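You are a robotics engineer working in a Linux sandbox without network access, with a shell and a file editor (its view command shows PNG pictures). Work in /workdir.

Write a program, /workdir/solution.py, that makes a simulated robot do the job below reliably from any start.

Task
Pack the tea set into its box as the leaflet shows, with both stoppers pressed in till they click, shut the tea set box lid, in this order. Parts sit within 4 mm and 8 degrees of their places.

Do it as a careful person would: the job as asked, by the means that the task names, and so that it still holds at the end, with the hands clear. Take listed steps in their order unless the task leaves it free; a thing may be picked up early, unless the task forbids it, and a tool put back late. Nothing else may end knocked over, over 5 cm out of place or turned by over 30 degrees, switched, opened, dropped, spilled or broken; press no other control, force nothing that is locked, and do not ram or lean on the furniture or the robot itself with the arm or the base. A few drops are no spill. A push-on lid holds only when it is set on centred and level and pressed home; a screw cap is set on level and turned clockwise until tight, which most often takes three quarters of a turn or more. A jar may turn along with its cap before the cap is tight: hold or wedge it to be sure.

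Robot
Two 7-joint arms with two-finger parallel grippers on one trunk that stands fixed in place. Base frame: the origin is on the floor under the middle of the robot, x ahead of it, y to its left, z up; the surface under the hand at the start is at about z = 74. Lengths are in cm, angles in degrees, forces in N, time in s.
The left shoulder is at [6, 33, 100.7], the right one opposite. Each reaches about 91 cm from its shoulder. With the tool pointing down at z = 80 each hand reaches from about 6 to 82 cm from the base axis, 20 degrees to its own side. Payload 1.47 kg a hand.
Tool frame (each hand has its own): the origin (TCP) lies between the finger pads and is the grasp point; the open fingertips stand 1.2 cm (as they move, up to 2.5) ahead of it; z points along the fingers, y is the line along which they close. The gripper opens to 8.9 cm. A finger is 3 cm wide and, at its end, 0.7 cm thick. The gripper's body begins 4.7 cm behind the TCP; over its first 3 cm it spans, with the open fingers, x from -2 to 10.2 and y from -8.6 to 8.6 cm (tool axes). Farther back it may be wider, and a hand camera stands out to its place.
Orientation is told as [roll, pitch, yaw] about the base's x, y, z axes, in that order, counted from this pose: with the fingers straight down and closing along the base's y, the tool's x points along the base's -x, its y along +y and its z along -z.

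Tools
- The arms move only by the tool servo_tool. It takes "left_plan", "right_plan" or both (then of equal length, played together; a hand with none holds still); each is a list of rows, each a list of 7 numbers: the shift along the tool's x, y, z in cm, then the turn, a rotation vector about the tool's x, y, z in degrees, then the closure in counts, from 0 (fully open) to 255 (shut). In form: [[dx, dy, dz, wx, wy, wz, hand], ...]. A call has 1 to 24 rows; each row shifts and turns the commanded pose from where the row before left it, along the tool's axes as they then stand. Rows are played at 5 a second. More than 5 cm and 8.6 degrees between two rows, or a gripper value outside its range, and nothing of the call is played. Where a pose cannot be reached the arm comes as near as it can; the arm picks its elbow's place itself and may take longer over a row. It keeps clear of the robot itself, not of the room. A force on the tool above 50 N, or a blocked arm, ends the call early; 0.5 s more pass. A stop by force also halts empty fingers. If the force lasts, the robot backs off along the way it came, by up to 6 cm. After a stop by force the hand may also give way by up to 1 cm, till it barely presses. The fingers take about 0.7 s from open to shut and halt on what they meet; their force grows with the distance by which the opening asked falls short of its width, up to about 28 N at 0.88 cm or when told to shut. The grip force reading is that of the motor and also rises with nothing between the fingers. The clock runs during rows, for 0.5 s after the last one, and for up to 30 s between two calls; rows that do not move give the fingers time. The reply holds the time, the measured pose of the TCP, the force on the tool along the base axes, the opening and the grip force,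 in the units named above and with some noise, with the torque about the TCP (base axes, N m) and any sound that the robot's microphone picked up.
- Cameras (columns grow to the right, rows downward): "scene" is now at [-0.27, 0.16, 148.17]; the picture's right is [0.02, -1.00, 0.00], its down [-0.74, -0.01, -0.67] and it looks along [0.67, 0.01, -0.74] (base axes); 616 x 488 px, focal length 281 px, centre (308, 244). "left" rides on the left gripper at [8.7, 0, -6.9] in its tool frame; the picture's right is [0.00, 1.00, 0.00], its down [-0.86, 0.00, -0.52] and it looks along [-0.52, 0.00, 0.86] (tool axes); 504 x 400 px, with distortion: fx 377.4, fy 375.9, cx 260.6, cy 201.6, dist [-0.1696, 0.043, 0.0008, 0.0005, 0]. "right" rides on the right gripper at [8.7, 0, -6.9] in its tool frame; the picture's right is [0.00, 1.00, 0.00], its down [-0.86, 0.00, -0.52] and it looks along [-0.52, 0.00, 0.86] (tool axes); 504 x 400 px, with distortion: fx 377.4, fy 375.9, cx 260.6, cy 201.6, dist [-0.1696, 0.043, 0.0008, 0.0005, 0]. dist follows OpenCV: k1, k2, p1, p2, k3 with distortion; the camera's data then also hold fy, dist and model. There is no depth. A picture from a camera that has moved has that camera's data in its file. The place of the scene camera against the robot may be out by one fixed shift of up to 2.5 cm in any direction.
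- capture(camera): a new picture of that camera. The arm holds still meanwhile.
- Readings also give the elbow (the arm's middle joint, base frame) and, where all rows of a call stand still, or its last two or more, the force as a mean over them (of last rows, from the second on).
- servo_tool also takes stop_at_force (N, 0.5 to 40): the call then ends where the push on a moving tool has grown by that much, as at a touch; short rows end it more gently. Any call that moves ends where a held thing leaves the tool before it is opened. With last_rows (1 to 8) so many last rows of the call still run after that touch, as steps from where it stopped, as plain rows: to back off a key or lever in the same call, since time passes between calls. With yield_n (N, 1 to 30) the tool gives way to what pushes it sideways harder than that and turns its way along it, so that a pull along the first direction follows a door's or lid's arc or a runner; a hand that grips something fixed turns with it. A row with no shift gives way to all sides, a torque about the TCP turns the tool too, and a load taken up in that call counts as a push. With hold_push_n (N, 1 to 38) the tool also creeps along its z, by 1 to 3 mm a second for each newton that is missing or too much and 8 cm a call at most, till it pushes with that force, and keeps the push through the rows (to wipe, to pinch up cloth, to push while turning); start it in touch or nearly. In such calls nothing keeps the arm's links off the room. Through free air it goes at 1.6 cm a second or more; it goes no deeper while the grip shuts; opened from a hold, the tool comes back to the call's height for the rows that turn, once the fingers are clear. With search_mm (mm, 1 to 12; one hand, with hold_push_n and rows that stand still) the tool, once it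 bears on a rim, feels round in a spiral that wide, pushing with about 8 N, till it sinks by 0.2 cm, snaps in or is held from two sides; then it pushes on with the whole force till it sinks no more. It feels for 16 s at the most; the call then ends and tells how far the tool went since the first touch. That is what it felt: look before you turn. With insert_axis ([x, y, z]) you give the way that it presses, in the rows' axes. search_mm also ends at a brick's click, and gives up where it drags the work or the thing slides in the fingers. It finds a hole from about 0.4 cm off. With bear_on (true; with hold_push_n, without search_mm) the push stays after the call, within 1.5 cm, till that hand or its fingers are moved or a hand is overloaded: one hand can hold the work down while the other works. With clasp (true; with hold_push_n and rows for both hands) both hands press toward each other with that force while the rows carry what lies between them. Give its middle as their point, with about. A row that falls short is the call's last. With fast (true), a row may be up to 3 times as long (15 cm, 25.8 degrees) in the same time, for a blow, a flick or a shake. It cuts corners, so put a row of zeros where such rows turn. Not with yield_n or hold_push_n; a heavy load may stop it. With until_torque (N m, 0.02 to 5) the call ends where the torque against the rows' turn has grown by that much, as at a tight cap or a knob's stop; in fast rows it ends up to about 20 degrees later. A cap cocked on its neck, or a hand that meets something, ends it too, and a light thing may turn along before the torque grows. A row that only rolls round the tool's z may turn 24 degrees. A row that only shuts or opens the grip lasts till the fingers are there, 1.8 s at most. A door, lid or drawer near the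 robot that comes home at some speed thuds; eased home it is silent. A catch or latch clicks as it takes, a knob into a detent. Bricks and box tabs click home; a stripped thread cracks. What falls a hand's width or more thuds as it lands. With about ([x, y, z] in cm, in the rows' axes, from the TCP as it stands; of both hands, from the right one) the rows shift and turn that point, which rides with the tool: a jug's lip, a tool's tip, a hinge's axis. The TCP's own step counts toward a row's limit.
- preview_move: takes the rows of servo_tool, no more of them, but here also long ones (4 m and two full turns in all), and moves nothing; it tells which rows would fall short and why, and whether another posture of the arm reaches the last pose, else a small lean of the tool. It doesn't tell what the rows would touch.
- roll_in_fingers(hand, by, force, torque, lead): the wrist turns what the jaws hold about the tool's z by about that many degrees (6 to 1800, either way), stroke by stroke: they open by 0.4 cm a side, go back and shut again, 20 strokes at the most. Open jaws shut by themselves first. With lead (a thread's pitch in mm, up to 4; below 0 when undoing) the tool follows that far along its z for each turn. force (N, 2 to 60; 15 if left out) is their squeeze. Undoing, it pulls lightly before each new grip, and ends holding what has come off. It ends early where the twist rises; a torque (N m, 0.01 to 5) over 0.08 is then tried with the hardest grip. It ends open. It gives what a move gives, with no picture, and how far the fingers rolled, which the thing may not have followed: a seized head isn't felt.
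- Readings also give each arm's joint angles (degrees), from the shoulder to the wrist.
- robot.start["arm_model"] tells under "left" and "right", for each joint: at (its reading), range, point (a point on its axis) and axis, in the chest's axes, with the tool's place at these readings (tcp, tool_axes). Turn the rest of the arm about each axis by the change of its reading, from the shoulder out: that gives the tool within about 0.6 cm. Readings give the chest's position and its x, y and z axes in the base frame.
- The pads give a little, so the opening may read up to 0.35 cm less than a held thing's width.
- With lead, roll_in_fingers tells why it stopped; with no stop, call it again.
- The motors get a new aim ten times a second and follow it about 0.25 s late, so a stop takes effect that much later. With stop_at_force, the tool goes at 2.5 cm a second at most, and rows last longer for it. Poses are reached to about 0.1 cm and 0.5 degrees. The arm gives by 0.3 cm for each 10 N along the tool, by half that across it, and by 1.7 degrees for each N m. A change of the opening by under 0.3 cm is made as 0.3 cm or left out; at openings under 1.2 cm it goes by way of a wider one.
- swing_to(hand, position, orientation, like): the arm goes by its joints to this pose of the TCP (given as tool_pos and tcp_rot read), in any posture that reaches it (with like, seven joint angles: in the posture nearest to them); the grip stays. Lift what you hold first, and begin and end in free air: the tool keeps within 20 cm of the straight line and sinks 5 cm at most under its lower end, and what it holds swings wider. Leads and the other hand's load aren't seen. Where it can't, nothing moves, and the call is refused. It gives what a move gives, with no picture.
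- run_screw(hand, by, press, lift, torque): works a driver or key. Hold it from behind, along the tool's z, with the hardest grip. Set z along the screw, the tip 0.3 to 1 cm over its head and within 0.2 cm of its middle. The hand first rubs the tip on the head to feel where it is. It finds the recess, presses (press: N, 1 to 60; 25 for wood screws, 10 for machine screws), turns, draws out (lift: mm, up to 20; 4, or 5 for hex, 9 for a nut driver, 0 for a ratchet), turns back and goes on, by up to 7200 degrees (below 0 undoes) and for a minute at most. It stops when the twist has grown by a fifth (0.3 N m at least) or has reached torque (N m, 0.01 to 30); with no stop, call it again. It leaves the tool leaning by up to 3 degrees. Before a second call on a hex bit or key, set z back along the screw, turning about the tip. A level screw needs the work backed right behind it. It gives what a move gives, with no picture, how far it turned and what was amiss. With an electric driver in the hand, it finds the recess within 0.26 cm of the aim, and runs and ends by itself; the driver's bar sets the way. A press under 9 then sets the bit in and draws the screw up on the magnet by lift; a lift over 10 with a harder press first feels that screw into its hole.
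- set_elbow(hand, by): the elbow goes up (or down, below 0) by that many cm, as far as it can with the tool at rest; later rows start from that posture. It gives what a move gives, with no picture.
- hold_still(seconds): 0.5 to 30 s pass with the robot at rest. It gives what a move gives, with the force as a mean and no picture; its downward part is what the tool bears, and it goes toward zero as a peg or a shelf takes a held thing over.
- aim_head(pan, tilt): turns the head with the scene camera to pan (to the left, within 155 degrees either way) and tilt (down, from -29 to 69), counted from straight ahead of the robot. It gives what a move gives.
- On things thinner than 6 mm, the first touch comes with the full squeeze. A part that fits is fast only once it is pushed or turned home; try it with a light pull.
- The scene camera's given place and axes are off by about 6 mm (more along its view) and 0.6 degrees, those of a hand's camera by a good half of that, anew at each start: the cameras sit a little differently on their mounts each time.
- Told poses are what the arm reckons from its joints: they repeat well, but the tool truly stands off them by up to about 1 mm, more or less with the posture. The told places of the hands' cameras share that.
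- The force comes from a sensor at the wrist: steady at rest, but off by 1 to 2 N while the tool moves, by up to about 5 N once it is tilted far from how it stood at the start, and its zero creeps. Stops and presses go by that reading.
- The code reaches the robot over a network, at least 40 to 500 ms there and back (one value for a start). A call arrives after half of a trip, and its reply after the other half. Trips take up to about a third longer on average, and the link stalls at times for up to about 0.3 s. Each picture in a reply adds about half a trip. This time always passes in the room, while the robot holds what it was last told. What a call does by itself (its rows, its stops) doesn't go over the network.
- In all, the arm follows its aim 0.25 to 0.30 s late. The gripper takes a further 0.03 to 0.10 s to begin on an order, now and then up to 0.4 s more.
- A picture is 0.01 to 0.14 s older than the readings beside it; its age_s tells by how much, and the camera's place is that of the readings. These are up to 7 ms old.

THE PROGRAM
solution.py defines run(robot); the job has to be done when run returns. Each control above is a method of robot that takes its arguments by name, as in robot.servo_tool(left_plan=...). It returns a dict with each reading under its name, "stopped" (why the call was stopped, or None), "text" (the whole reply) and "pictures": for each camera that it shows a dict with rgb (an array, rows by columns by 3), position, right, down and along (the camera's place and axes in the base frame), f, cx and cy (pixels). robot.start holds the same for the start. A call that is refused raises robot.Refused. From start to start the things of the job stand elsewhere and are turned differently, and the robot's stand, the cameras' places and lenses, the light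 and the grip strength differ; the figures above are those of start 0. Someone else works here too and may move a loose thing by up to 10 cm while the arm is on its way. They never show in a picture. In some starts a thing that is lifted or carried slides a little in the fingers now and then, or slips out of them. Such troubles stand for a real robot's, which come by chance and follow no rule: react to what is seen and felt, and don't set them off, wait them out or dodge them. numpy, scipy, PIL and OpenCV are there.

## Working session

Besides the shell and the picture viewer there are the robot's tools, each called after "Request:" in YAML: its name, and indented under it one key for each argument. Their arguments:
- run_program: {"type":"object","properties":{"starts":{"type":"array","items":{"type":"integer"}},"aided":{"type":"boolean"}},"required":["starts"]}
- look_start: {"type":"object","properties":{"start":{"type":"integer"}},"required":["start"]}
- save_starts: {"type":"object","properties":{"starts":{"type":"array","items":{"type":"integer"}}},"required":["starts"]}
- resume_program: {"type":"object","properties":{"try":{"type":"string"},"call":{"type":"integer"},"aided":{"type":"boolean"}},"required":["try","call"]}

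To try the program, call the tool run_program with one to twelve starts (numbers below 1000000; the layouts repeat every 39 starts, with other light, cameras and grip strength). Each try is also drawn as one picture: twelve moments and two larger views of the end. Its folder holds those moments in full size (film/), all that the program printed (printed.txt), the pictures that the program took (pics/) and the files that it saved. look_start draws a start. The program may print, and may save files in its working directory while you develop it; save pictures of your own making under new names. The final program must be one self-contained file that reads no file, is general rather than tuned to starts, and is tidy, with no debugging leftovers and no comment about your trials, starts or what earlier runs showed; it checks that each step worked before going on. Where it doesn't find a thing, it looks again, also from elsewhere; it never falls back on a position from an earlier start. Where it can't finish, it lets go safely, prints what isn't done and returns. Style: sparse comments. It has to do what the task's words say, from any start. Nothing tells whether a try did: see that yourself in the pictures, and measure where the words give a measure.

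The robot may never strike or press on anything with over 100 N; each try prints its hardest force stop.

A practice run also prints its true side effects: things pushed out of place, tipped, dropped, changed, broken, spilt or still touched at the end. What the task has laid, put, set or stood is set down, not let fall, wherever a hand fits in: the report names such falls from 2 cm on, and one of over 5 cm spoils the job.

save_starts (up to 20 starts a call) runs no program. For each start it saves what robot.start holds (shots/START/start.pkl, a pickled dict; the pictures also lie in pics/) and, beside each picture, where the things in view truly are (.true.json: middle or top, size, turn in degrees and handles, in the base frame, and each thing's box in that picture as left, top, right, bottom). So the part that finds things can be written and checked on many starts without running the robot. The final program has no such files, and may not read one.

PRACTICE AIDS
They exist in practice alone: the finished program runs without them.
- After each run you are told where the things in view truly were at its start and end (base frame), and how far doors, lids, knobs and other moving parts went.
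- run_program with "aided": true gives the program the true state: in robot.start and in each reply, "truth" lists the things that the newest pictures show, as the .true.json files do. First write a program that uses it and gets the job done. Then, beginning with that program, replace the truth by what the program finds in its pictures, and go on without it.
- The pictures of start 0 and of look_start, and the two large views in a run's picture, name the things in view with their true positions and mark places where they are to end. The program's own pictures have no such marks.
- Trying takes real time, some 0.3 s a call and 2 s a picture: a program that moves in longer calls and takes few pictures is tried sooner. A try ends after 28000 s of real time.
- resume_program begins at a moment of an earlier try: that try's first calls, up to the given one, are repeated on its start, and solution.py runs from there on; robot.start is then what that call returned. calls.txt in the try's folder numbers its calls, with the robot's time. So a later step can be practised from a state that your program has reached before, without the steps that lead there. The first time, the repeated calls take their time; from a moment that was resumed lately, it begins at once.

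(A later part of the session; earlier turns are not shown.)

View /workdir/dev/v.png

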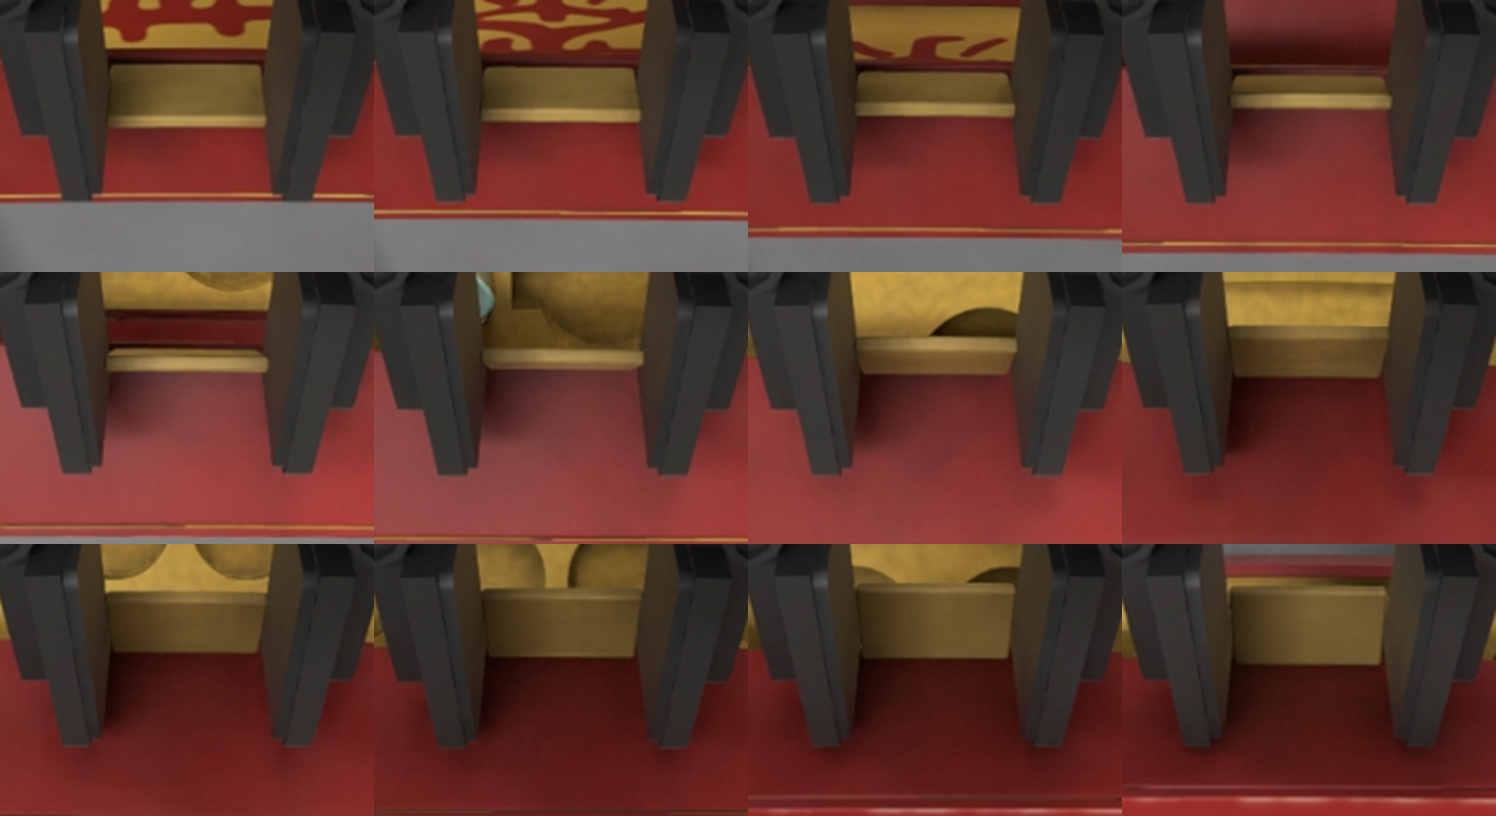

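```bash
cd /workdir; f() { awk "/^$2 /,/^$3 /" runs/$1/trace.txt | sed 's/attempt>fill>//; s/J \[[^]]*\]//; s/M \[[^]]*\]//; s/np.float64//g; s/array//g; s/pack>//; s/; the comm.*//; s/  */ /g' | cut -c1-200; }; f 027_start44 177 185; echo; f 027_start44 271 296 | grep -v swing;  echo; f 027_start44 340 356 | grep -v swing; grep -c "tow" runs/027_start44/trace.txt
```

```text
177 363 l reach_for>travel>go>grip 1 [ 27.97 47.97 112.05] [ 0. 10.2 -170.1] F [0.1 0.1 0.3] o 5.29 0.1 
178 365 l reach_for>travel>go>swing 0 [46.46 21.64 81.71] [ 0. 12. -165.] F [0.3 0.1 0.4] o 5.29 0.0 
179 PIC 41 left reach_for>look>look
 judge [('black stopper', 0.47, 1.0, [0.14, -0.12])]
 ## reach_for ('black stopper', ([47.03, 21.7 , 74. ]), 0, 'left', ([46.62, 21.59, 77.71, 15. , 12. ]), ([69.4 , 22.98, 82.73, -1.27, 12. ]), (0.0), None)
180 368 l take>align>line 3 [46.58 21.6 80.71] [ 0.1 12.1 -165. ] F [0.1 0.4 0.3] o 5.29 0.1 
181 370 l fill>take>line 8 [46.58 21.54 77.79] [ 0.1 12.1 -165. ] F [0.2 0.1 0.4] o 5.29 0.1 
182 372 l fill>take>grip 1 [46.58 21.54 77.79] [ 0.1 12.1 -165. ] F [0.2 0.2 0.4] o 3.07 0.1 
183 373 l fill>take>grip 1 [46.58 21.54 77.79] [ 0.1 12.1 -165. ] F [0.1 0.1 0.4] o 5.29 0.1 
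184 375 l take>give_way>line 5 [46.56 21.51 81.75] [ 0.1 12.1 -165. ] F [0.2 0.4 0.2] o 5.29 0.0 
!! Setback: the fingers missed the black stopper
185 377 l survey>travel>go>swing 0 [37.19 15.52 98.63] [ -0.1 31.2 172.2] F [ 0.5 -0.1 0.5] o 5.29 0.2 

271 526 r put>release>grip 1 [62.01 -2.7 80.43] [ 0. 11.4 -167.6] F [0.7 0.1 0.3] o 4.33 0.1 
272 528 r put>release>line 5 [62.01 -2.65 84.48] [ 0. 11.4 -167.6] F [0.6 0.1 0.1] o 4.33 0.0 
273 PIC 58 right fill>look>look
 refit_box box agree 0.97 d [ 0. 0. -0.] rot [0. 0. 0.11]
 sits_well lid rest agree 1.00 d [-0.01 -0. -0.04] rot [-0.44 0.11 0. ]
 ## sits_well ('lid rest', True, ([-0.01, -0. , -0.04, -0.44, 0.11, -0. ]), ('true', [0.02, 0.06, -0.05], 'yaw', 0, 'tilt', 0, 'box', [0.05, -0.08]))
274 529 r reach_for>travel>go>grip 1 [62.02 -2.66 84.47] [ 0. 11.4 -167.6] F [ 0.8 -0.1 0.2] o 4.33 0.2 
277 PIC 59 right reach_for>look>look
 judge [('scoop', 0.98, 1.0, [0.41, 0.36])]
!! Setback: no grip for the scoop
278 538 r tow>travel>go>grip 1 [ 75.87 -16.94 81.14] [ -0.1 -0.1 103.1] F [ 0.5 -0.1 0.4] o 0.0 22.6 
281 PIC 60 right stage>tow>look>look
 judge [('scoop', 0.93, 0.77, [-0.07, 0.03])]
282 547 r <genexpr>>stage>tow>line 10 [ 74.76 -12.61 78.29] [ 0.3 33.8 173.3] F [ 0.8 -0.2 0.7] o 0.0 23.0 stopped in row 9 (right hand): the force on the tool changed by as much as was asked; the 
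283 549 r <genexpr>>stage>tow>line 4 [ 74.76 -12.7 81.28] [ -0.3 33.8 173. ] F [ 0.4 -0.1 0.3] o 0.0 22.9 
285 552 r survey>travel>go>grip 1 [ 71.24 -18.83 98.66] [ 0. 31.1 177.4] F [ 0.6 -0.1 0.1] o 8.88 0.1 
286 PIC 61 right find>survey>look>look
 ## note missing | extra 
287 557 r tow>travel>go>grip 1 [ 71.24 -18.83 98.65] [ 0. 31.1 177.4] F [ 0.6 -0.1 0.3] o 0.0 23.0 
289 PIC 62 right stage>tow>look>look
 judge [('scoop', 0.67, 0.77, [0.17, -0.11])]
290 565 r <genexpr>>stage>tow>line 10 [ 76.76 -20.56 78.33] [ -0.2 28.6 -166.8] F [ 0.9 -0.1 0.9] o 0.0 22.1 stopped in row 9 (right hand): the force on the tool changed by as much as was asked; the 
291 566 r <genexpr>>stage>tow>line 4 [ 76.69 -20.59 81.26] [ 0.3 28. -166.6] F [ 0.9 -0.1 0.3] o 0.0 23.1 
293 571 r survey>travel>go>grip 1 [ 74.5 -16.52 98.64] [ 0. 31. 156.6] F [0.5 0. 0.3] o 8.88 0.0 
294 PIC 63 right find>survey>look>look
 ## note missing | extra 
296 578 l tow>travel>go>grip 1 [ 27.99 47.98 112.06] [ 0. 10.1 -170.1] F [0.5 0. 0.4] o 0.0 23.0 

340 681 r <genexpr>>stage>tow>line 10 [ 76.77 -20.5 78.3 ] [ -0.2 28.6 -167. ] F [ 0.8 -0.1 0.8] o 0.0 22.2 stopped in row 9 (right hand): the force on the tool changed by as much as was asked; the 
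341 682 r <genexpr>>stage>tow>line 4 [ 76.71 -20.55 81.31] [ 0.3 28.1 -166.7] F [ 0.6 -0.1 0.2] o 0.0 22.7 
343 686 r survey>travel>go>grip 1 [ 69.97 -28.37 98.6 ] [ 0. 31.1 -142.4] F [ 0.7 -0.3 0.3] o 8.88 0.0 
344 PIC 70 right find>survey>look>look
 ## note missing | extra 
345 691 r tow>travel>go>grip 1 [ 69.97 -28.37 98.6 ] [ 0. 31.1 -142.4] F [ 0.7 -0.4 0.4] o 0.0 22.3 
347 PIC 71 right stage>tow>look>look
 judge []
 ## note missing scoop | extra 
!! Setback: the scoop is not where it was seen
349 697 r survey>travel>go>grip 1 [ 73.21 -19.38 98.63] [ -0.1 31.1 -118.1] F [ 0.8 -0.3 0.4] o 8.88 0.0 
350 PIC 72 right find>survey>look>look
 ## note missing | extra 
351 702 r tow>travel>go>grip 1 [ 73.21 -19.38 98.62] [ -0.1 31.1 -118.1] F [ 0.8 -0.2 0.5] o 0.0 23.0 
353 PIC 73 right stage>tow>look>look
 judge []
 ## note missing scoop | extra 
!! Setback: the scoop is not where it was seen
356 711 l reach_for>travel>go>grip 1 [46.38 44.35 81.43] [ -0.2 0. -176.8] F [-0.1 0. 0.3] o 5.22 0.0 
42
```

```bash
cd /workdir/dev; ./py show.py 027_start44 41 42 60 71; ./py - <<'E'
from pics import *
P=pics('027_start44')
for i in (41,42,43): print([(t['centre']) for t in P[i]['truth'] if 'stopper' in t['name']],[(n,T[:2,3]) for n,T,s in P[i]['parts'] if 'stopper' in n])
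E
```

```text
[] [('black stopper', array([46.88, 21.82])), ('white stopper', array([69.37, -4.42]))]
[] [('white stopper', array([69.37, -4.42]))]
[] [('white stopper', array([69.37, -4.42])), ('black stopper', array([46.6, 29.2]))]
```

View /workdir/dev/v.png

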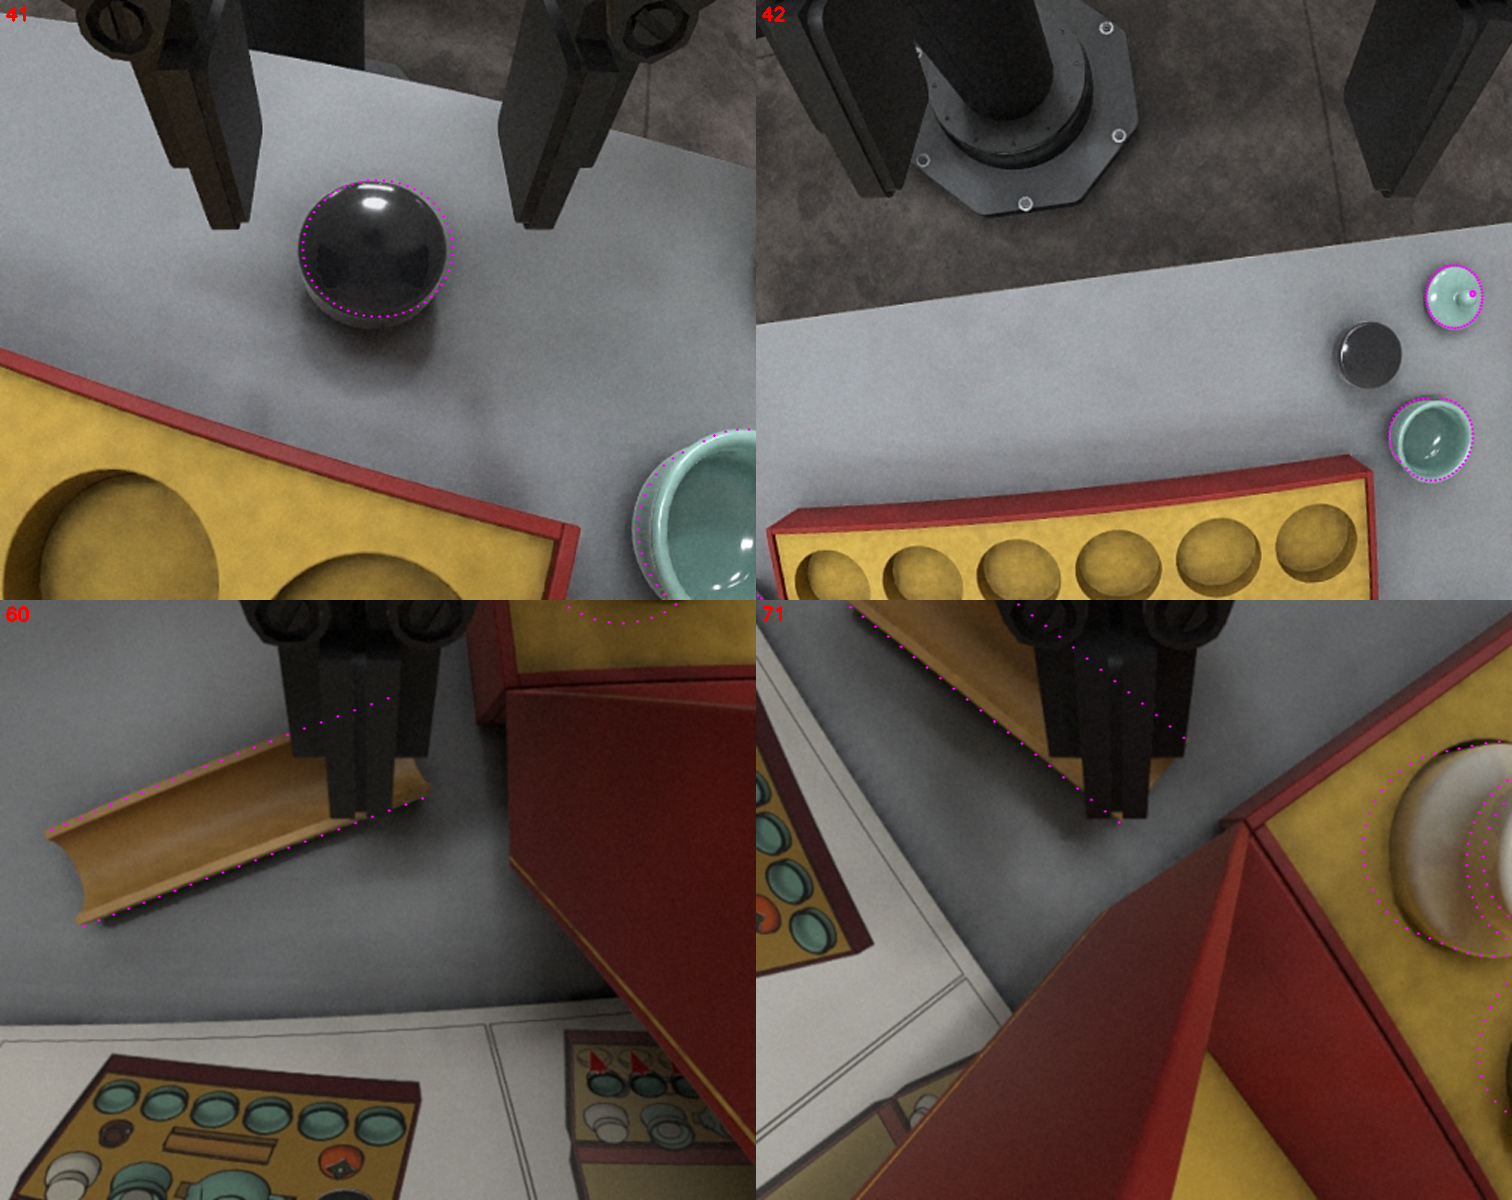

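```bash
cd /workdir; grep -h "## reach_for ('scoop" runs/02*/trace.txt | sed 's/np.float64//g; s/array//g; s/  */ /g' | cut -c22-190; grep -h "## sits_well ('scoop" runs/02[4-7]*/trace.txt | sed 's/np.float64//g; s/array//g; s/  */ /g' | cut -c22-190; grep -h refit_box runs/027_start53/trace.txt | awk '{printf "%s ", $4}'; echo; grep -h refit_box runs/027_start{42,44,47,51,64,72}/trace.txt | awk '{print $4}' | sort -n | head -30 | tr '\n' ' '
```

```text
', ([ 72.96, -35.64, 74. ]), 87, 'right', ([ 72.96, -35.64, 77.13, -92.77, 0. ]), ([ 53.36, -6.44, 79.96, -90.46, 0. ]), (0.0), ('true', ([ 0.14, -0.04, -0.05]), 'yaw', 
', ([ 62.45, -32.78, 74. ]), 89, 'right', ([ 62.45, -32.78, 77.13, -90.92, 0. ]), ([ 45.44, -1.97, 79.96, -90.73, 0. ]), (0.0), ('true', ([-0.02, -0.05, -0.05]), 'yaw', 
', ([ 55.85, -44.82, 74. ]), 142, 'right', ([ 55.85, -44.82, 77.13, -38.21, 0. ]), ([ 61.48, 0.43, 79.92, -85. , 0. ]), (0.0), ('true', ([ 0.05, 0.02, -0.05]), 'yaw', 0,
', ([ 75.18, -50.92, 74. ]), -143, 'right', ([ 74.87, -51.16, 77.38, 36.56, 12. ]), ([62.47, -2.41, 80.15, 83.92, 12. ]), (0.0), ('true', ([-0.01, -0.15, -0.05]), 'yaw',
', ([ 76.28, -16.67, 74. ]), 104, 'right', ([ 76.06, -17.04, 77.03, -121.43, -12. ]), ([ 54.69, -33.3 , 77.03, -136.57, -12. ]), (0.0), ('true', ([ 0.06, -0.03, -0.05]),
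', ([ 76.43, -16.79, 74. ]), 80, 'right', ([ 76.35, -17.25, 77.43, 80.36, 36. ]), ([62.43, 8.36, 80.19, 88.43, 36. ]), (0.0), ('true', ([-0.17, 0.31, -0.05]), 'yaw', 0, 
', ([ 62.8 , -43.28, 74. ]), 107, 'right', ([ 62.8 , -43.28, 77.13, 107.31, 0. ]), ([61.91, -2.16, 79.93, 7.01, 0. ]), (0.0), ('true', ([ 0.05, -0.12, -0.05]), 'yaw', 0,
', ([ 62.87, -43.17, 74. ]), 107, 'right', ([ 62.87, -43.17, 77.13, 107.09, 0. ]), ([61.77, -2.22, 79.95, 6.73, 0. ]), (0.0), ('true', [-0.04, -0.02, -0.05], 'yaw', 0, '
', ([ 72.9, -35.4, 74. ]), 86, 'right', ([ 72.9 , -35.4 , 77.13, -93.68, 0. ]), ([ 54.49, -5.27, 79.84, -93.44, 0. ]), (0.0), ('true', [-0.09, -0.11, -0.05], 'yaw', 1, '
', ([ 75.1, -50.8, 74. ]), -143, 'right', ([ 75.1 , -50.8 , 77.13, 37.07, 0. ]), ([61.81, -2.16, 79.93, 84.55, 0. ]), (0.0), ('true', [-0.01, -0.0, -0.05], 'yaw', 0, 'ti
', True, ([ 0.03, 0.04, 0.06, 0.03, -0.22, 0.23]), ('true', ([-0.17, 0.02, -0.04]), 'yaw', 1, 'tilt', 0, 'box', ([0.02, 0.18])))
', True, ([ 0.05, 0.01, 0.08, -0.03, 0.01, 1.03]), ('true', ([-0.07, 0.07, -0.09]), 'yaw', 1, 'tilt', 0, 'box', ([ 0.06, -0.01])))
', True, ([-0.01, 0.02, -0.02, 0.04, 0.4 , -0.17]), ('true', ([ 0.01, -0.06, -0.06]), 'yaw', 0, 'tilt', 0, 'box', ([-0.01, -0.02])))
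', True, ([ 0.01, -0.05, 0.01, 0.02, 0.29, -0.23]), ('true', ([-0.07, -0.24, -0.05]), 'yaw', 0, 'tilt', 0, 'box', ([-0.18, 0.14])))
', True, ([-0.01, -0.01, 0.11, -0.14, -2.11, 0. ]), ('true', ([ 0.08, -0.03, 0.38]), 'yaw', 1, 'tilt', 3, 'box', ([-0.05, 0.06])))
', True, ([ 0.02, -0.02, -0.06, -0.12, 0.13, 0.25]), ('true', ([ 0.07, 0.04, -0.03]), 'yaw', 0, 'tilt', 0, 'box', ([0.02, 0.02])))
', True, ([ 0.03, 0.02, -0.06, -0.38, -0.08, 0.26]), ('true', [-0.05, 0.04, -0.09], 'yaw', 0, 'tilt', 0, 'box', [0.05, -0.0]))
', True, ([ 0.13, -0. , 0.02, -0.17, 0.78, 0.06]), ('true', [0.08, -0.07, -0.02], 'yaw', -1, 'tilt', 0, 'box', [0.14, -0.03]))
', True, ([-0.03, 0.06, 0.04, 0.18, 0.42, -0.25]), ('true', [0.02, 0.04, -0.12], 'yaw', -1, 'tilt', 0, 'box', [-0.02, 0.0]))
0.99 0.99 0.81 0.95 0.98 0.96 0.00 0.00 0.00 0.00 0.00 0.00 0.00 0.00 0.00 0.25 0.25 0.23 0.28 0.27 
0.40 0.46 0.48 0.63 0.74 0.76 0.78 0.81 0.83 0.83 0.84 0.85 0.85 0.86 0.86 0.86 0.86 0.86 0.87 0.88 0.88 0.88 0.88 0.90 0.90 0.90 0.90 0.90 0.90 0.91 
```

```bash
cd /workdir/dev; cat ed.py; cat > c1.py <<'E'
from ed import *
cut(A,'def pitcher_marks():','def pet_marks','''def pitcher_marks():
    """The outer and the inner edge of the rim, with the lip."""
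    a = np.arange(-180, 180, 4)
    lip = np.exp(-(a / 18)**2)
    return np.r_[outline(np.c_[-(2.6 + 0.51 * lip) * cos(a), -(2.6 + 0.51 * lip) * sin(a), 0 * a + 5.15]),
                 outline(np.c_[-2.25 * cos(a), -2.25 * sin(a), 5.11 - 0.79 * lip][::-1])]


''')
sub(A,"Seat(POT_LID, (0, 0, 4.15)","Seat(POT_LID, (0, 0, 3.85)")
sub(A,"    askew: tuple = range(0, 360, 15)    # allowed headings of the grip against its x axis","    askew: dict = None          # the cost of each allowed heading of the grip against its x axis")
sub(A,"        self.round = self.cloud is None\n","        self.askew = self.askew or dict.fromkeys(range(0, 360, 15), 0)\n        self.round = self.cloud is None\n")
sub(A,"SIDEWAYS = [a + b for a in (0, 180) for b in range(-45, 46, 15)]","SIDEWAYS = {a + b: 1.2 * (abs(b) > 30) for a in (0, 180) for b in (-45, -30, 0, 30, 45)}")
sub(A,"askew=(0, 180)","askew={0: 0, 180: 0}")
sub(C,'''    if not kind.tubes:
        return kind.marks
    eye, edges = apply(inverse(pose), view.position), [kind.marks]
''','''    eye, edges = apply(inverse(pose), view.position), [kind.marks]
    if kind is PITCHER:
        toward = eye - kind.marks[:, 0]
        return kind.marks[(np.cross(kind.marks[:, 1], UP) * toward).sum(1) < 0.12 * norm(toward)]
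    if not kind.tubes:
        return kind.marks
''')
sub(C,"without those behind its body.","without those that this view hides.")
sub(F,"        askew = np.array(kind.askew)\n","        askew = np.array(list(kind.askew))\n")
E
./py c1.py; cat > tclose2.py <<'E'
import tclose
from tclose import *
for name in ('pitcher','pot','pot lid','tea pet'):
    k=K[name];tclose.C=list(cases(name));print('--',name)
    def start(o,s): return frame(o['pose'][:3,3]-[0,0,0.3*(k is POT_LID and o['mode']=='seat')],o['t']['yaw']+s)
    def centred(o,v,s=0): return fit_part(v,k,start(o,s),(0.3,0.3,0.12,2,2,0),(0.5,0.25,0.12))[0]
    report('turn',lambda o,v:turn_of(v,k,centred(o,v))[0])
    def tf(o,v,sp,sg):
        T,c=turn_of(v,k,centred(o,v));T=T if c>0.1 else centred(o,v)
        return fit_part(v,k,T,(0.1,0.1,0.05,1,1,sg),sp,True)[0]
    report('t+.2.1',lambda o,v:tf(o,v,(0.2,0.1),3))
    report('t+.12',lambda o,v:tf(o,v,(0.12,0.1),3))
    for s in (4,-4): report('c%d'%s,lambda o,v:fit_part(v,k,centred(o,v,s),(0.1,0.1,0.05,1,1,4),(0.2,0.15,0.1),True)[0])
E
./py tclose2.py
```

```text
def sub(f,a,b,n=1):
    f='/workdir/'+f; s=open(f).read(); assert s.count(a)>=1,(f,a); open(f,'w').write(s.replace(a,b,n))
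def cut(f,a,b,new):
    f='/workdir/'+f; s=open(f).read(); i=s.index(a); j=s.index(b,i+1) if b else len(s); open(f,'w').write(s[:i]+new+s[j:])
A,B,C,D,E,F,G,T='src/a_models.py src/b_arm.py src/c_vision.py src/d_scene.py src/e_world.py src/f_plan.py src/g_job.py dev/trace.py'.split()
-- pitcher
turn       hover 0.0±1.9 max 6 hand 6.0±26.9 max 116 seat -0.6±2.1 max 4
t+.2.1     hover 0.1±1.2 max 3 hand 0.2±3.1 max 9 seat 0.1±0.9 max 2
t+.12      hover 0.1±1.0 max 3 hand -0.1±3.2 max 8 seat 0.1±0.9 max 2
c4         hover 1.4±1.6 max 5 hand 1.7±1.9 max 6 seat 0.6±0.7 max 1
c-4        hover -1.2±1.4 max 4 hand -1.4±1.5 max 5 seat -0.4±0.7 max 2
-- pot
turn       hover -0.2±0.5 max 2 hand -2.4±9.1 max 36 seat -0.2±1.2 max 2
t+.2.1     hover -0.1±0.6 max 2 hand -1.5±7.2 max 36 seat -0.2±1.2 max 2
t+.12      hover -0.1±0.6 max 2 hand -1.5±7.2 max 36 seat -0.2±1.3 max 3
c4         hover 3.4±0.7 max 5 hand 3.5±0.5 max 5 seat 3.8±0.6 max 5
c-4        hover -3.4±0.7 max 5 hand -3.8±0.5 max 5 seat -3.6±0.3 max 4
-- pot lid
turn       hover -0.4±2.4 max 8 hand 15.3±55.1 max 162 seat -18.9±47.9 max 154
t+.2.1     hover -0.5±2.0 max 7 hand 7.5±27.0 max 97 seat -1.7±3.7 max 8
t+.12      hover -0.5±2.1 max 7 hand 7.6±26.9 max 97 seat -1.7±3.7 max 8
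c4         hover 2.4±0.9 max 4 hand 3.1±1.5 max 6 seat 2.9±1.4 max 5
c-4        hover -3.2±1.2 max 6 hand -3.2±1.3 max 6 seat -4.0±1.0 max 6
-- tea pet
turn       hover -0.8±1.0 max 2 hand -0.4±1.2 max 2 seat -0.2±1.1 max 2
t+.2.1     hover -0.5±0.6 max 2 hand -0.3±1.1 max 2 seat -0.3±0.8 max 2
t+.12      hover -0.5±0.6 max 2 hand -0.4±1.1 max 2 seat -0.3±0.8 max 2
c4         hover 0.2±0.8 max 2 hand 0.7±1.0 max 3 seat 0.2±0.6 max 2
c-4        hover -0.9±0.6 max 2 hand -1.5±0.7 max 2 seat -0.9±0.5 max 2
```

```bash
cd /workdir; ls; wc -l src/*.py; cat src/a_models.py
```

```text
dev
pics
runs
shots
solution.py
src
start0
  311 src/a_models.py
  223 src/b_arm.py
  374 src/c_vision.py
   83 src/d_scene.py
  168 src/e_world.py
  310 src/f_plan.py
  574 src/g_job.py
 2043 total
"""Pack the tea set into its box as the leaflet shows, then shut the lid.

Units are cm, degrees and N. A tool state is (x, y, z, heading, tilt): the TCP, the compass
direction of the hand's camera side, and how far the fingers swing up toward that side.
"""
import copy
import itertools
from collections import Counter
from contextlib import contextmanager, suppress
from dataclasses import dataclass, field, replace

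import cv2
import numpy as np
from scipy import ndimage
from scipy.optimize import minimize
from scipy.sparse.csgraph import dijkstra
from scipy.spatial.transform import Rotation

TABLE, TABLE_DEPTH = 74.0, 70.0
UP = np.array([0.0, 0.0, 1.0])
DOWN = np.diag([-1.0, 1.0, -1.0])
SIDES = {'left': 1, 'right': -1}
OPEN = 8.88


class Mishap(Exception):
    """A step did not work out."""


# ---------------------------------------------------------------- geometry

def sin(a):
    return np.sin(np.radians(a))


def cos(a):
    return np.cos(np.radians(a))


def wrap(a, period=360):
    return (a + period / 2) % period - period / 2


def bearing(v):
    return np.degrees(np.arctan2(v[..., 1], v[..., 0]))


def norm(v):
    return np.linalg.norm(v, axis=-1)


def grid(*axes):
    return np.stack(np.meshgrid(*axes, indexing='ij'), -1).reshape(-1, len(axes)).astype(float)


def frame(position=(0, 0, 0), turn=(0, 0, 0)):
    """4x4 transform from a position and a rotation vector, or a turn about z."""
    T = np.eye(4)
    T[:3, 3] = position
    T[:3, :3] = cv2.Rodrigues(np.radians(UP * turn if np.isscalar(turn) else np.array(turn, float)))[0]
    return T


def apply(T, points):
    return np.asarray(points, float) @ np.swapaxes(T[..., :3, :3], -1, -2) + (
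        T[:3, 3] if T.ndim == 2 else T[:, None, :3, 3])


def inverse(T):
    return np.linalg.inv(T)


def twist(T):
    return np.r_[T[:3, 3], Rotation.from_matrix(T[:3, :3]).as_rotvec(degrees=True)]


def yaw_of(T):
    return float(bearing(T[:2, 0]))


def lean_of(T):
    return float(np.degrees(np.arccos(np.clip(T[2, 2], -1, 1))))


def tool_frame(state):
    state = np.asarray(state, float)
    ch, sh, ct, st = cos(state[..., 3]), sin(state[..., 3]), cos(state[..., 4]), sin(state[..., 4])
    T = np.zeros(state.shape[:-1] + (4, 4))
    T[..., :3, 0] = np.stack([ch * ct, sh * ct, st], -1)
    T[..., :3, 1] = np.stack([sh, -ch, 0 * sh], -1)
    T[..., :3, 2] = np.stack([ch * st, sh * st, -ct], -1)
    T[..., :3, 3] = state[..., :3]
    T[..., 3, 3] = 1
    return T


def shifted(state, by):
    out = np.array(state, float)
    out[..., :3] += by
    return out


def backed_off(state, distance):
    return shifted(state, -distance * tool_frame(state)[..., :3, 2])


def between(a, b, step, turn):
    """States after a up to b, no farther apart than step and turn."""
    d = np.subtract(b, a)
    n = int(np.ceil(max(norm(d[:3]) / step, norm(d[3:]) / turn, 1e-6)))
    return a + np.arange(1, n + 1)[:, None] / n * d


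def circle(r, z, n=32, centre=(0, 0)):
    a = np.arange(n) * 360 / n
    return np.c_[centre[0] + r * cos(a), centre[1] + r * sin(a), np.full(n, z)]


def outline(corners, step=None, closed=True):
    """Edge samples (point, tangent) along a polygon whose inside lies to its left."""
    corners = np.array(corners, float)
    if step is None:
        tangent = np.roll(corners, -1, 0) - np.roll(corners, 1, 0) if closed else np.gradient(corners, axis=0)
        return np.stack([corners, tangent / norm(tangent)[:, None]], 1)
    ends = zip(corners, np.roll(corners, -1, 0) if closed else corners[1:])
    return np.array([(a + (b - a) * (i + 0.5) / n, (b - a) / norm(b - a)) for a, b in ends
                     for n in [int(np.ceil(norm(b - a) / step))] for i in range(n)])


def rectangle(x0, x1, y0, y1, z):
    return np.array([(x0, y0, z), (x1, y0, z), (x1, y1, z), (x0, y1, z)], float)


def cuboid(T, x, y, z):
    """A convex solid as six planes (normal, offset)."""
    normals = np.r_[T[:3, :3].T, -T[:3, :3].T]
    return np.c_[normals, normals @ T[:3, 3] + [x[1], y[1], z[1], -x[0], -y[0], -z[0]]]


# ---------------------------------------------------------------- the things

# Ranges of hue, saturation and brightness (in logs of the channels' ratios), counted from the table's.
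ANY = (-999, 999)
GLARE, MIRRORED_BOX = (ANY, (0, 0.13), (0.15, 9)), ((110, 190), (0.1, 0.7), (-1.3, -0.45))
COLOURS = {
    'celadon': [((0, 56), (0.1, 0.4), ANY)],
    'orange': [((124, 152), (0.42, 1.4), ANY)],
    'clay': [((143, 167), (0.14, 0.45), (-1.3, -0.1))],
    'bamboo': [((110, 128), (0.33, 0.78), ANY)],
    'white': [((70, 140), (0.035, 0.17), (-0.25, 9)), GLARE],
    'black': [(ANY, (0, 0.13), (-9, -0.25)), MIRRORED_BOX],
    'gloss': [(ANY, (0, 0.3), (-1.25, -0.3)), MIRRORED_BOX],
    'glare': [GLARE],
    'mesh': [(ANY, (0, 0.11), (-0.5, 9))],
    'leaf': [((50, 115), (0.15, 0.7), ANY), GLARE],
    'shade': [(ANY, ANY, (-9, -0.2))],
    'hollow': [(ANY, (0, 0.15), (-9, -0.85))],
}
NO_EDGES = np.zeros((0, 2, 3))


@dataclass(eq=False)
class Kind:
    name: str
    colour: str
    profile: list               # (radius, height) from the foot up
    width: float                # between the pads
    tips: float                 # height of the fingertips over the foot
    contact: float              # height at which the pads bear
    heart: tuple                # (radius, height, colour) of a telling patch on top
    rings: list = ()            # (radius, height) of edges inside the silhouette
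    marks: np.ndarray = None    # edges that show how it is turned
    period: int = 0             # turn after which it looks the same, 0 if round
    askew: dict = None          # the cost of each allowed heading of the grip against its x axis
    lobes: list = ()            # (x, radius, foot, top) of what stands out from the body
    cloud: np.ndarray = None
    tubes: list = ()

    def __post_init__(self):
        self.r, self.z = np.array(self.profile, float).T
        self.radius, self.height = self.r.max(), self.z.max()
        self.askew = self.askew or dict.fromkeys(range(0, 360, 15), 0)
        self.round = self.cloud is None
        if self.round:
            # The upright walls of the black glaze mirror the table, so only what lies above them shows.
            lowest = self.z[self.r == self.radius].max() if self.colour == 'black' else 0
            self.cloud = np.vstack([circle(r, z, 56) for r, z in self.profile if z >= lowest])
        self.patch = ('hollow', self.height) if self.heart[2] == 'hollow' else (self.colour, self.cloud[:, 2].mean())
        self.inner = np.concatenate([NO_EDGES] + [outline(circle(r, z)) for r, z in self.rings])
        self.marks = NO_EDGES if self.marks is None else self.marks
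        self.columns = np.array([(0, self.radius, 0, self.height), *self.lobes])
        self.hull = np.vstack([circle(r, z, 8, (x, 0)) for x, r, *ends in self.columns for z in ends] + [(0, 0, 0)])
        self.extent = np.abs(self.hull[:, 0]).max()
        self.gape = min(self.width + 1.2, OPEN)


def pot_tubes():
    """Middle line and radius of the handle and of the spout."""
    a = np.linspace(60, 275, 24)
    handle = np.c_[-4.1 + 1.23 * cos(a), 0 * a, 2.88 + 1.32 * sin(a), 0 * a + 0.42]
    return [handle, np.linspace((3.45, 0, 3.75, 0.78), (3.95, 0, 4.45, 0.36), 5)]


def pitcher_marks():
    """The outer and the inner edge of the rim, with the lip."""
    a = np.arange(-180, 180, 4)
    lip = np.exp(-(a / 18)**2)
    return np.r_[outline(np.c_[-(2.6 + 0.51 * lip) * cos(a), -(2.6 + 0.51 * lip) * sin(a), 0 * a + 5.15]),
                 outline(np.c_[-2.25 * cos(a), -2.25 * sin(a), 5.11 - 0.79 * lip][::-1])]


def pet_marks():
    corners = [(1.42, 0, 2.7), (0.8, 0.46, 2.75), (0.54, 0.54, 2.75), (0.46, 0.8, 2.75)]
    return outline(np.vstack([apply(frame(turn=a), corners) for a in range(0, 360, 90)]), 0.3)


def caddy(colour):
    return Kind(f'{colour} caddy', colour, [(2.0, 0), (2.67, 0.67), (2.77, 1.0), (2.77, 3.3), (2.73, 3.56),
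                                            (2.0, 4.5), (2.0, 5.0)], 5.45, 2.7, 3.1,
                (1.3, 5.0, 'hollow' if colour == 'black' else 'shade'), [(1.66, 5.0)])


def stopper(colour):
    return Kind(f'{colour} stopper', colour, [(1.3, 0), (1.55, 0.8), (2.05, 0.82), (2.05, 1.97), (1.98, 2.05),
                                              (1.0, 2.2)], 4.05, 1.05, 1.7,
                (1.0, 2.2, 'gloss' if colour == 'black' else 'glare'))


SIDEWAYS = {a + b: 1.2 * (abs(b) > 30) for a in (0, 180) for b in (-45, -30, 0, 30, 45)}
POT = Kind('pot', 'celadon', [(1.9, 0), (2.95, 0.57), (3.53, 1.59), (3.65, 2.5), (3.45, 3.33), (3.06, 4.0),
                              (2.14, 4.76)], 7.2, 2.3, 2.55, (1.3, 4.54, 'shade'), [(1.7, 4.54)],
           outline(circle(0.21, 4.55, 10, (4.04, 0))), 360, SIDEWAYS, [(-4.75, 1.0, 1.2, 4.6), (3.4, 1.0, 2.0, 4.8)],
           tubes=pot_tubes())
PITCHER = Kind('pitcher', 'celadon', [(2.04, 0), (2.86, 0.97), (2.91, 1.25), (2.91, 2.53), (2.5, 4.2), (2.61, 5.1),
                                      (2.5, 5.25)], 5.2, 4.2, 4.9, (1.5, 5.07, 'shade'), [(2.25, 5.07)],
               pitcher_marks(), 360, SIDEWAYS)
STRAINER = Kind('strainer', 'celadon', [(1.62, 0), (1.98, 0.95), (2.91, 1.14), (2.97, 2.3), (2.8, 2.43)],
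                5.9, 1.2, 2.0, (0.9, 0.94, 'mesh'), [(1.67, 0.94)])
POT_LID = Kind('pot lid', 'celadon', [(1.45, 0), (1.6, 0.65), (2.01, 0.78), (2.02, 0.9), (1.7, 1.2), (0.4, 1.5),
                                      (0.56, 2.15), (0.38, 2.6), (0.1, 2.74)], 1.15, 1.6, 2.15, (1.4, 1.3, 'celadon'), (),
               outline(circle(0.16, 1.33, 8, (1.02, 0))), 360)
CUP = Kind('cup', 'celadon', [(1.3, 0), (2.05, 0.67), (2.26, 1.15), (2.38, 2.4), (2.55, 2.8), (2.45, 2.94)],
           5.05, 1.95, 2.7, (1.0, 1.5, 'celadon'))
PET = Kind('tea pet', 'orange', [(1.36, 0), (1.84, 0.35), (2.0, 0.6), (2.03, 1.3), (1.95, 1.95), (1.83, 2.19),
                                 (1.1, 2.44)], 4.0, 1.05, 1.45, (0.55, 2.75, 'leaf'), (), pet_marks(), 90)
REST = Kind('lid rest', 'clay', [(1.57, 0), (1.66, 0.3), (1.68, 0.6), (1.4, 1.6), (1.58, 2.48), (1.52, 2.58)],
            3.1, 1.4, 2.3, (0.7, 2.6, 'clay'))
SCOOP = Kind('scoop', 'bamboo', [(1.5, 0), (1.5, 1.5)], 3.0, 0.65, 1.25, (0.8, 0.5, 'bamboo'),
             period=180, askew={0: 0, 180: 0}, lobes=[(x, 1.7, 0, 1.5) for x in (-4.4, -2.2, 2.2, 4.4)],
             cloud=np.array([(x, 1.5 * cos(a), 1.5 - 1.5 * sin(a)) for x in (-5.5, 5.5) for a in range(0, 181, 15)]))
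WHITE_CADDY, BLACK_CADDY = caddy('white'), caddy('black')
STOPPERS = WHITE_STOPPER, BLACK_STOPPER = stopper('white'), stopper('black')
FAINT = {BLACK_CADDY: 1.35, BLACK_STOPPER: 1.12, POT: 1.15}    # makes up for edges that hardly show

# The box: origin on the table under its middle, y toward the hinge.
HALF_X, HALF_Y, RIM, FOAM = 18.2, 11.2, 3.7, 3.38
LID_DEPTH, TAB, TAB_WIDTH = 4.5, (0, 23.55, 0.3), 3.2
LID_OPEN, LID_POISED = 108, 68      # angles at which the lid stands by itself
LEAFLET = np.array([(-21, -9.65, 0), (21, -9.65, 0), (21, 5.7, 26.5), (-21, 5.7, 26.5)])     # its printed face


@dataclass(eq=False)
class Seat:
    kind: Kind
    at: tuple                   # of the part's foot, in the box or on its host
    radius: float = 0           # of the pocket
    host: Kind = None


SEATS = [Seat(WHITE_CADDY, (13.7, 6, 0.8), 2.865), Seat(BLACK_CADDY, (-13.7, 6, 0.8), 2.865),
         Seat(PITCHER, (6.1, 6, 0.8), 3.03), Seat(POT, (-3, 6, 0.8), 3.785),
         Seat(WHITE_STOPPER, (0, 0, 4.2), host=WHITE_CADDY), Seat(BLACK_STOPPER, (0, 0, 4.2), host=BLACK_CADDY),
         Seat(STRAINER, (0, 0, 4.2), host=PITCHER), Seat(POT_LID, (0, 0, 3.85), host=POT),
         Seat(REST, (12, -0.9, 2.2), 1.82), Seat(SCOOP, (0.5, -1.3, 2.8)), Seat(PET, (-12, -0.9, 2.2), 2.16),
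         *[Seat(CUP, (5.85 * (i - 2.5), -7.1, 1.9), 2.48) for i in range(6)]]
KINDS = list(dict.fromkeys(seat.kind for seat in SEATS))


def box_edges():
    pockets = np.concatenate([outline(circle(s.radius, FOAM, 40, s.at)) for s in SEATS if s.radius])
    slot = (np.abs(pockets[:, 0, 0] + 3) < 4) & (np.abs(pockets[:, 0, 1] - 6) < 1.5)
    return np.r_[pockets[~slot], outline(rectangle(-5.14, 6.14, -2.94, 0.34, FOAM), 0.4),
                 outline([(-6.9, 7.05, FOAM), (-9.1, 7.05, FOAM), (-9.1, 4.95, FOAM), (-6.9, 4.95, FOAM)], 0.4, False)]


BOX_EDGES = box_edges()
WALL_EDGES = outline(rectangle(0.4 - HALF_X, HALF_X - 0.4, 0.4 - HALF_Y, HALF_Y - 0.4, FOAM)[::-1], 1.0)


def lid_frame(box, angle):
    """Origin on the hinge, y away from it along the lid, z out through the lid's top."""
    return box @ frame((0, HALF_Y, RIM), (-angle, 0, 0)) @ frame(turn=180)


@dataclass(eq=False)
class Part:
    kind: Kind
    pose: np.ndarray
    votes: dict = field(default_factory=dict)
    trust: float = 0            # how sure it is that it stands there
    weight: float = 0           # how well its place was seen
    turn_weight: float = 0      # how well its turn was seen
    seat: Seat = None

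    @property
    def sure(self):
        return self.trust > 0.5 or self.seat is not None

    @property
    def at(self):
        return self.pose[:3, 3]
```

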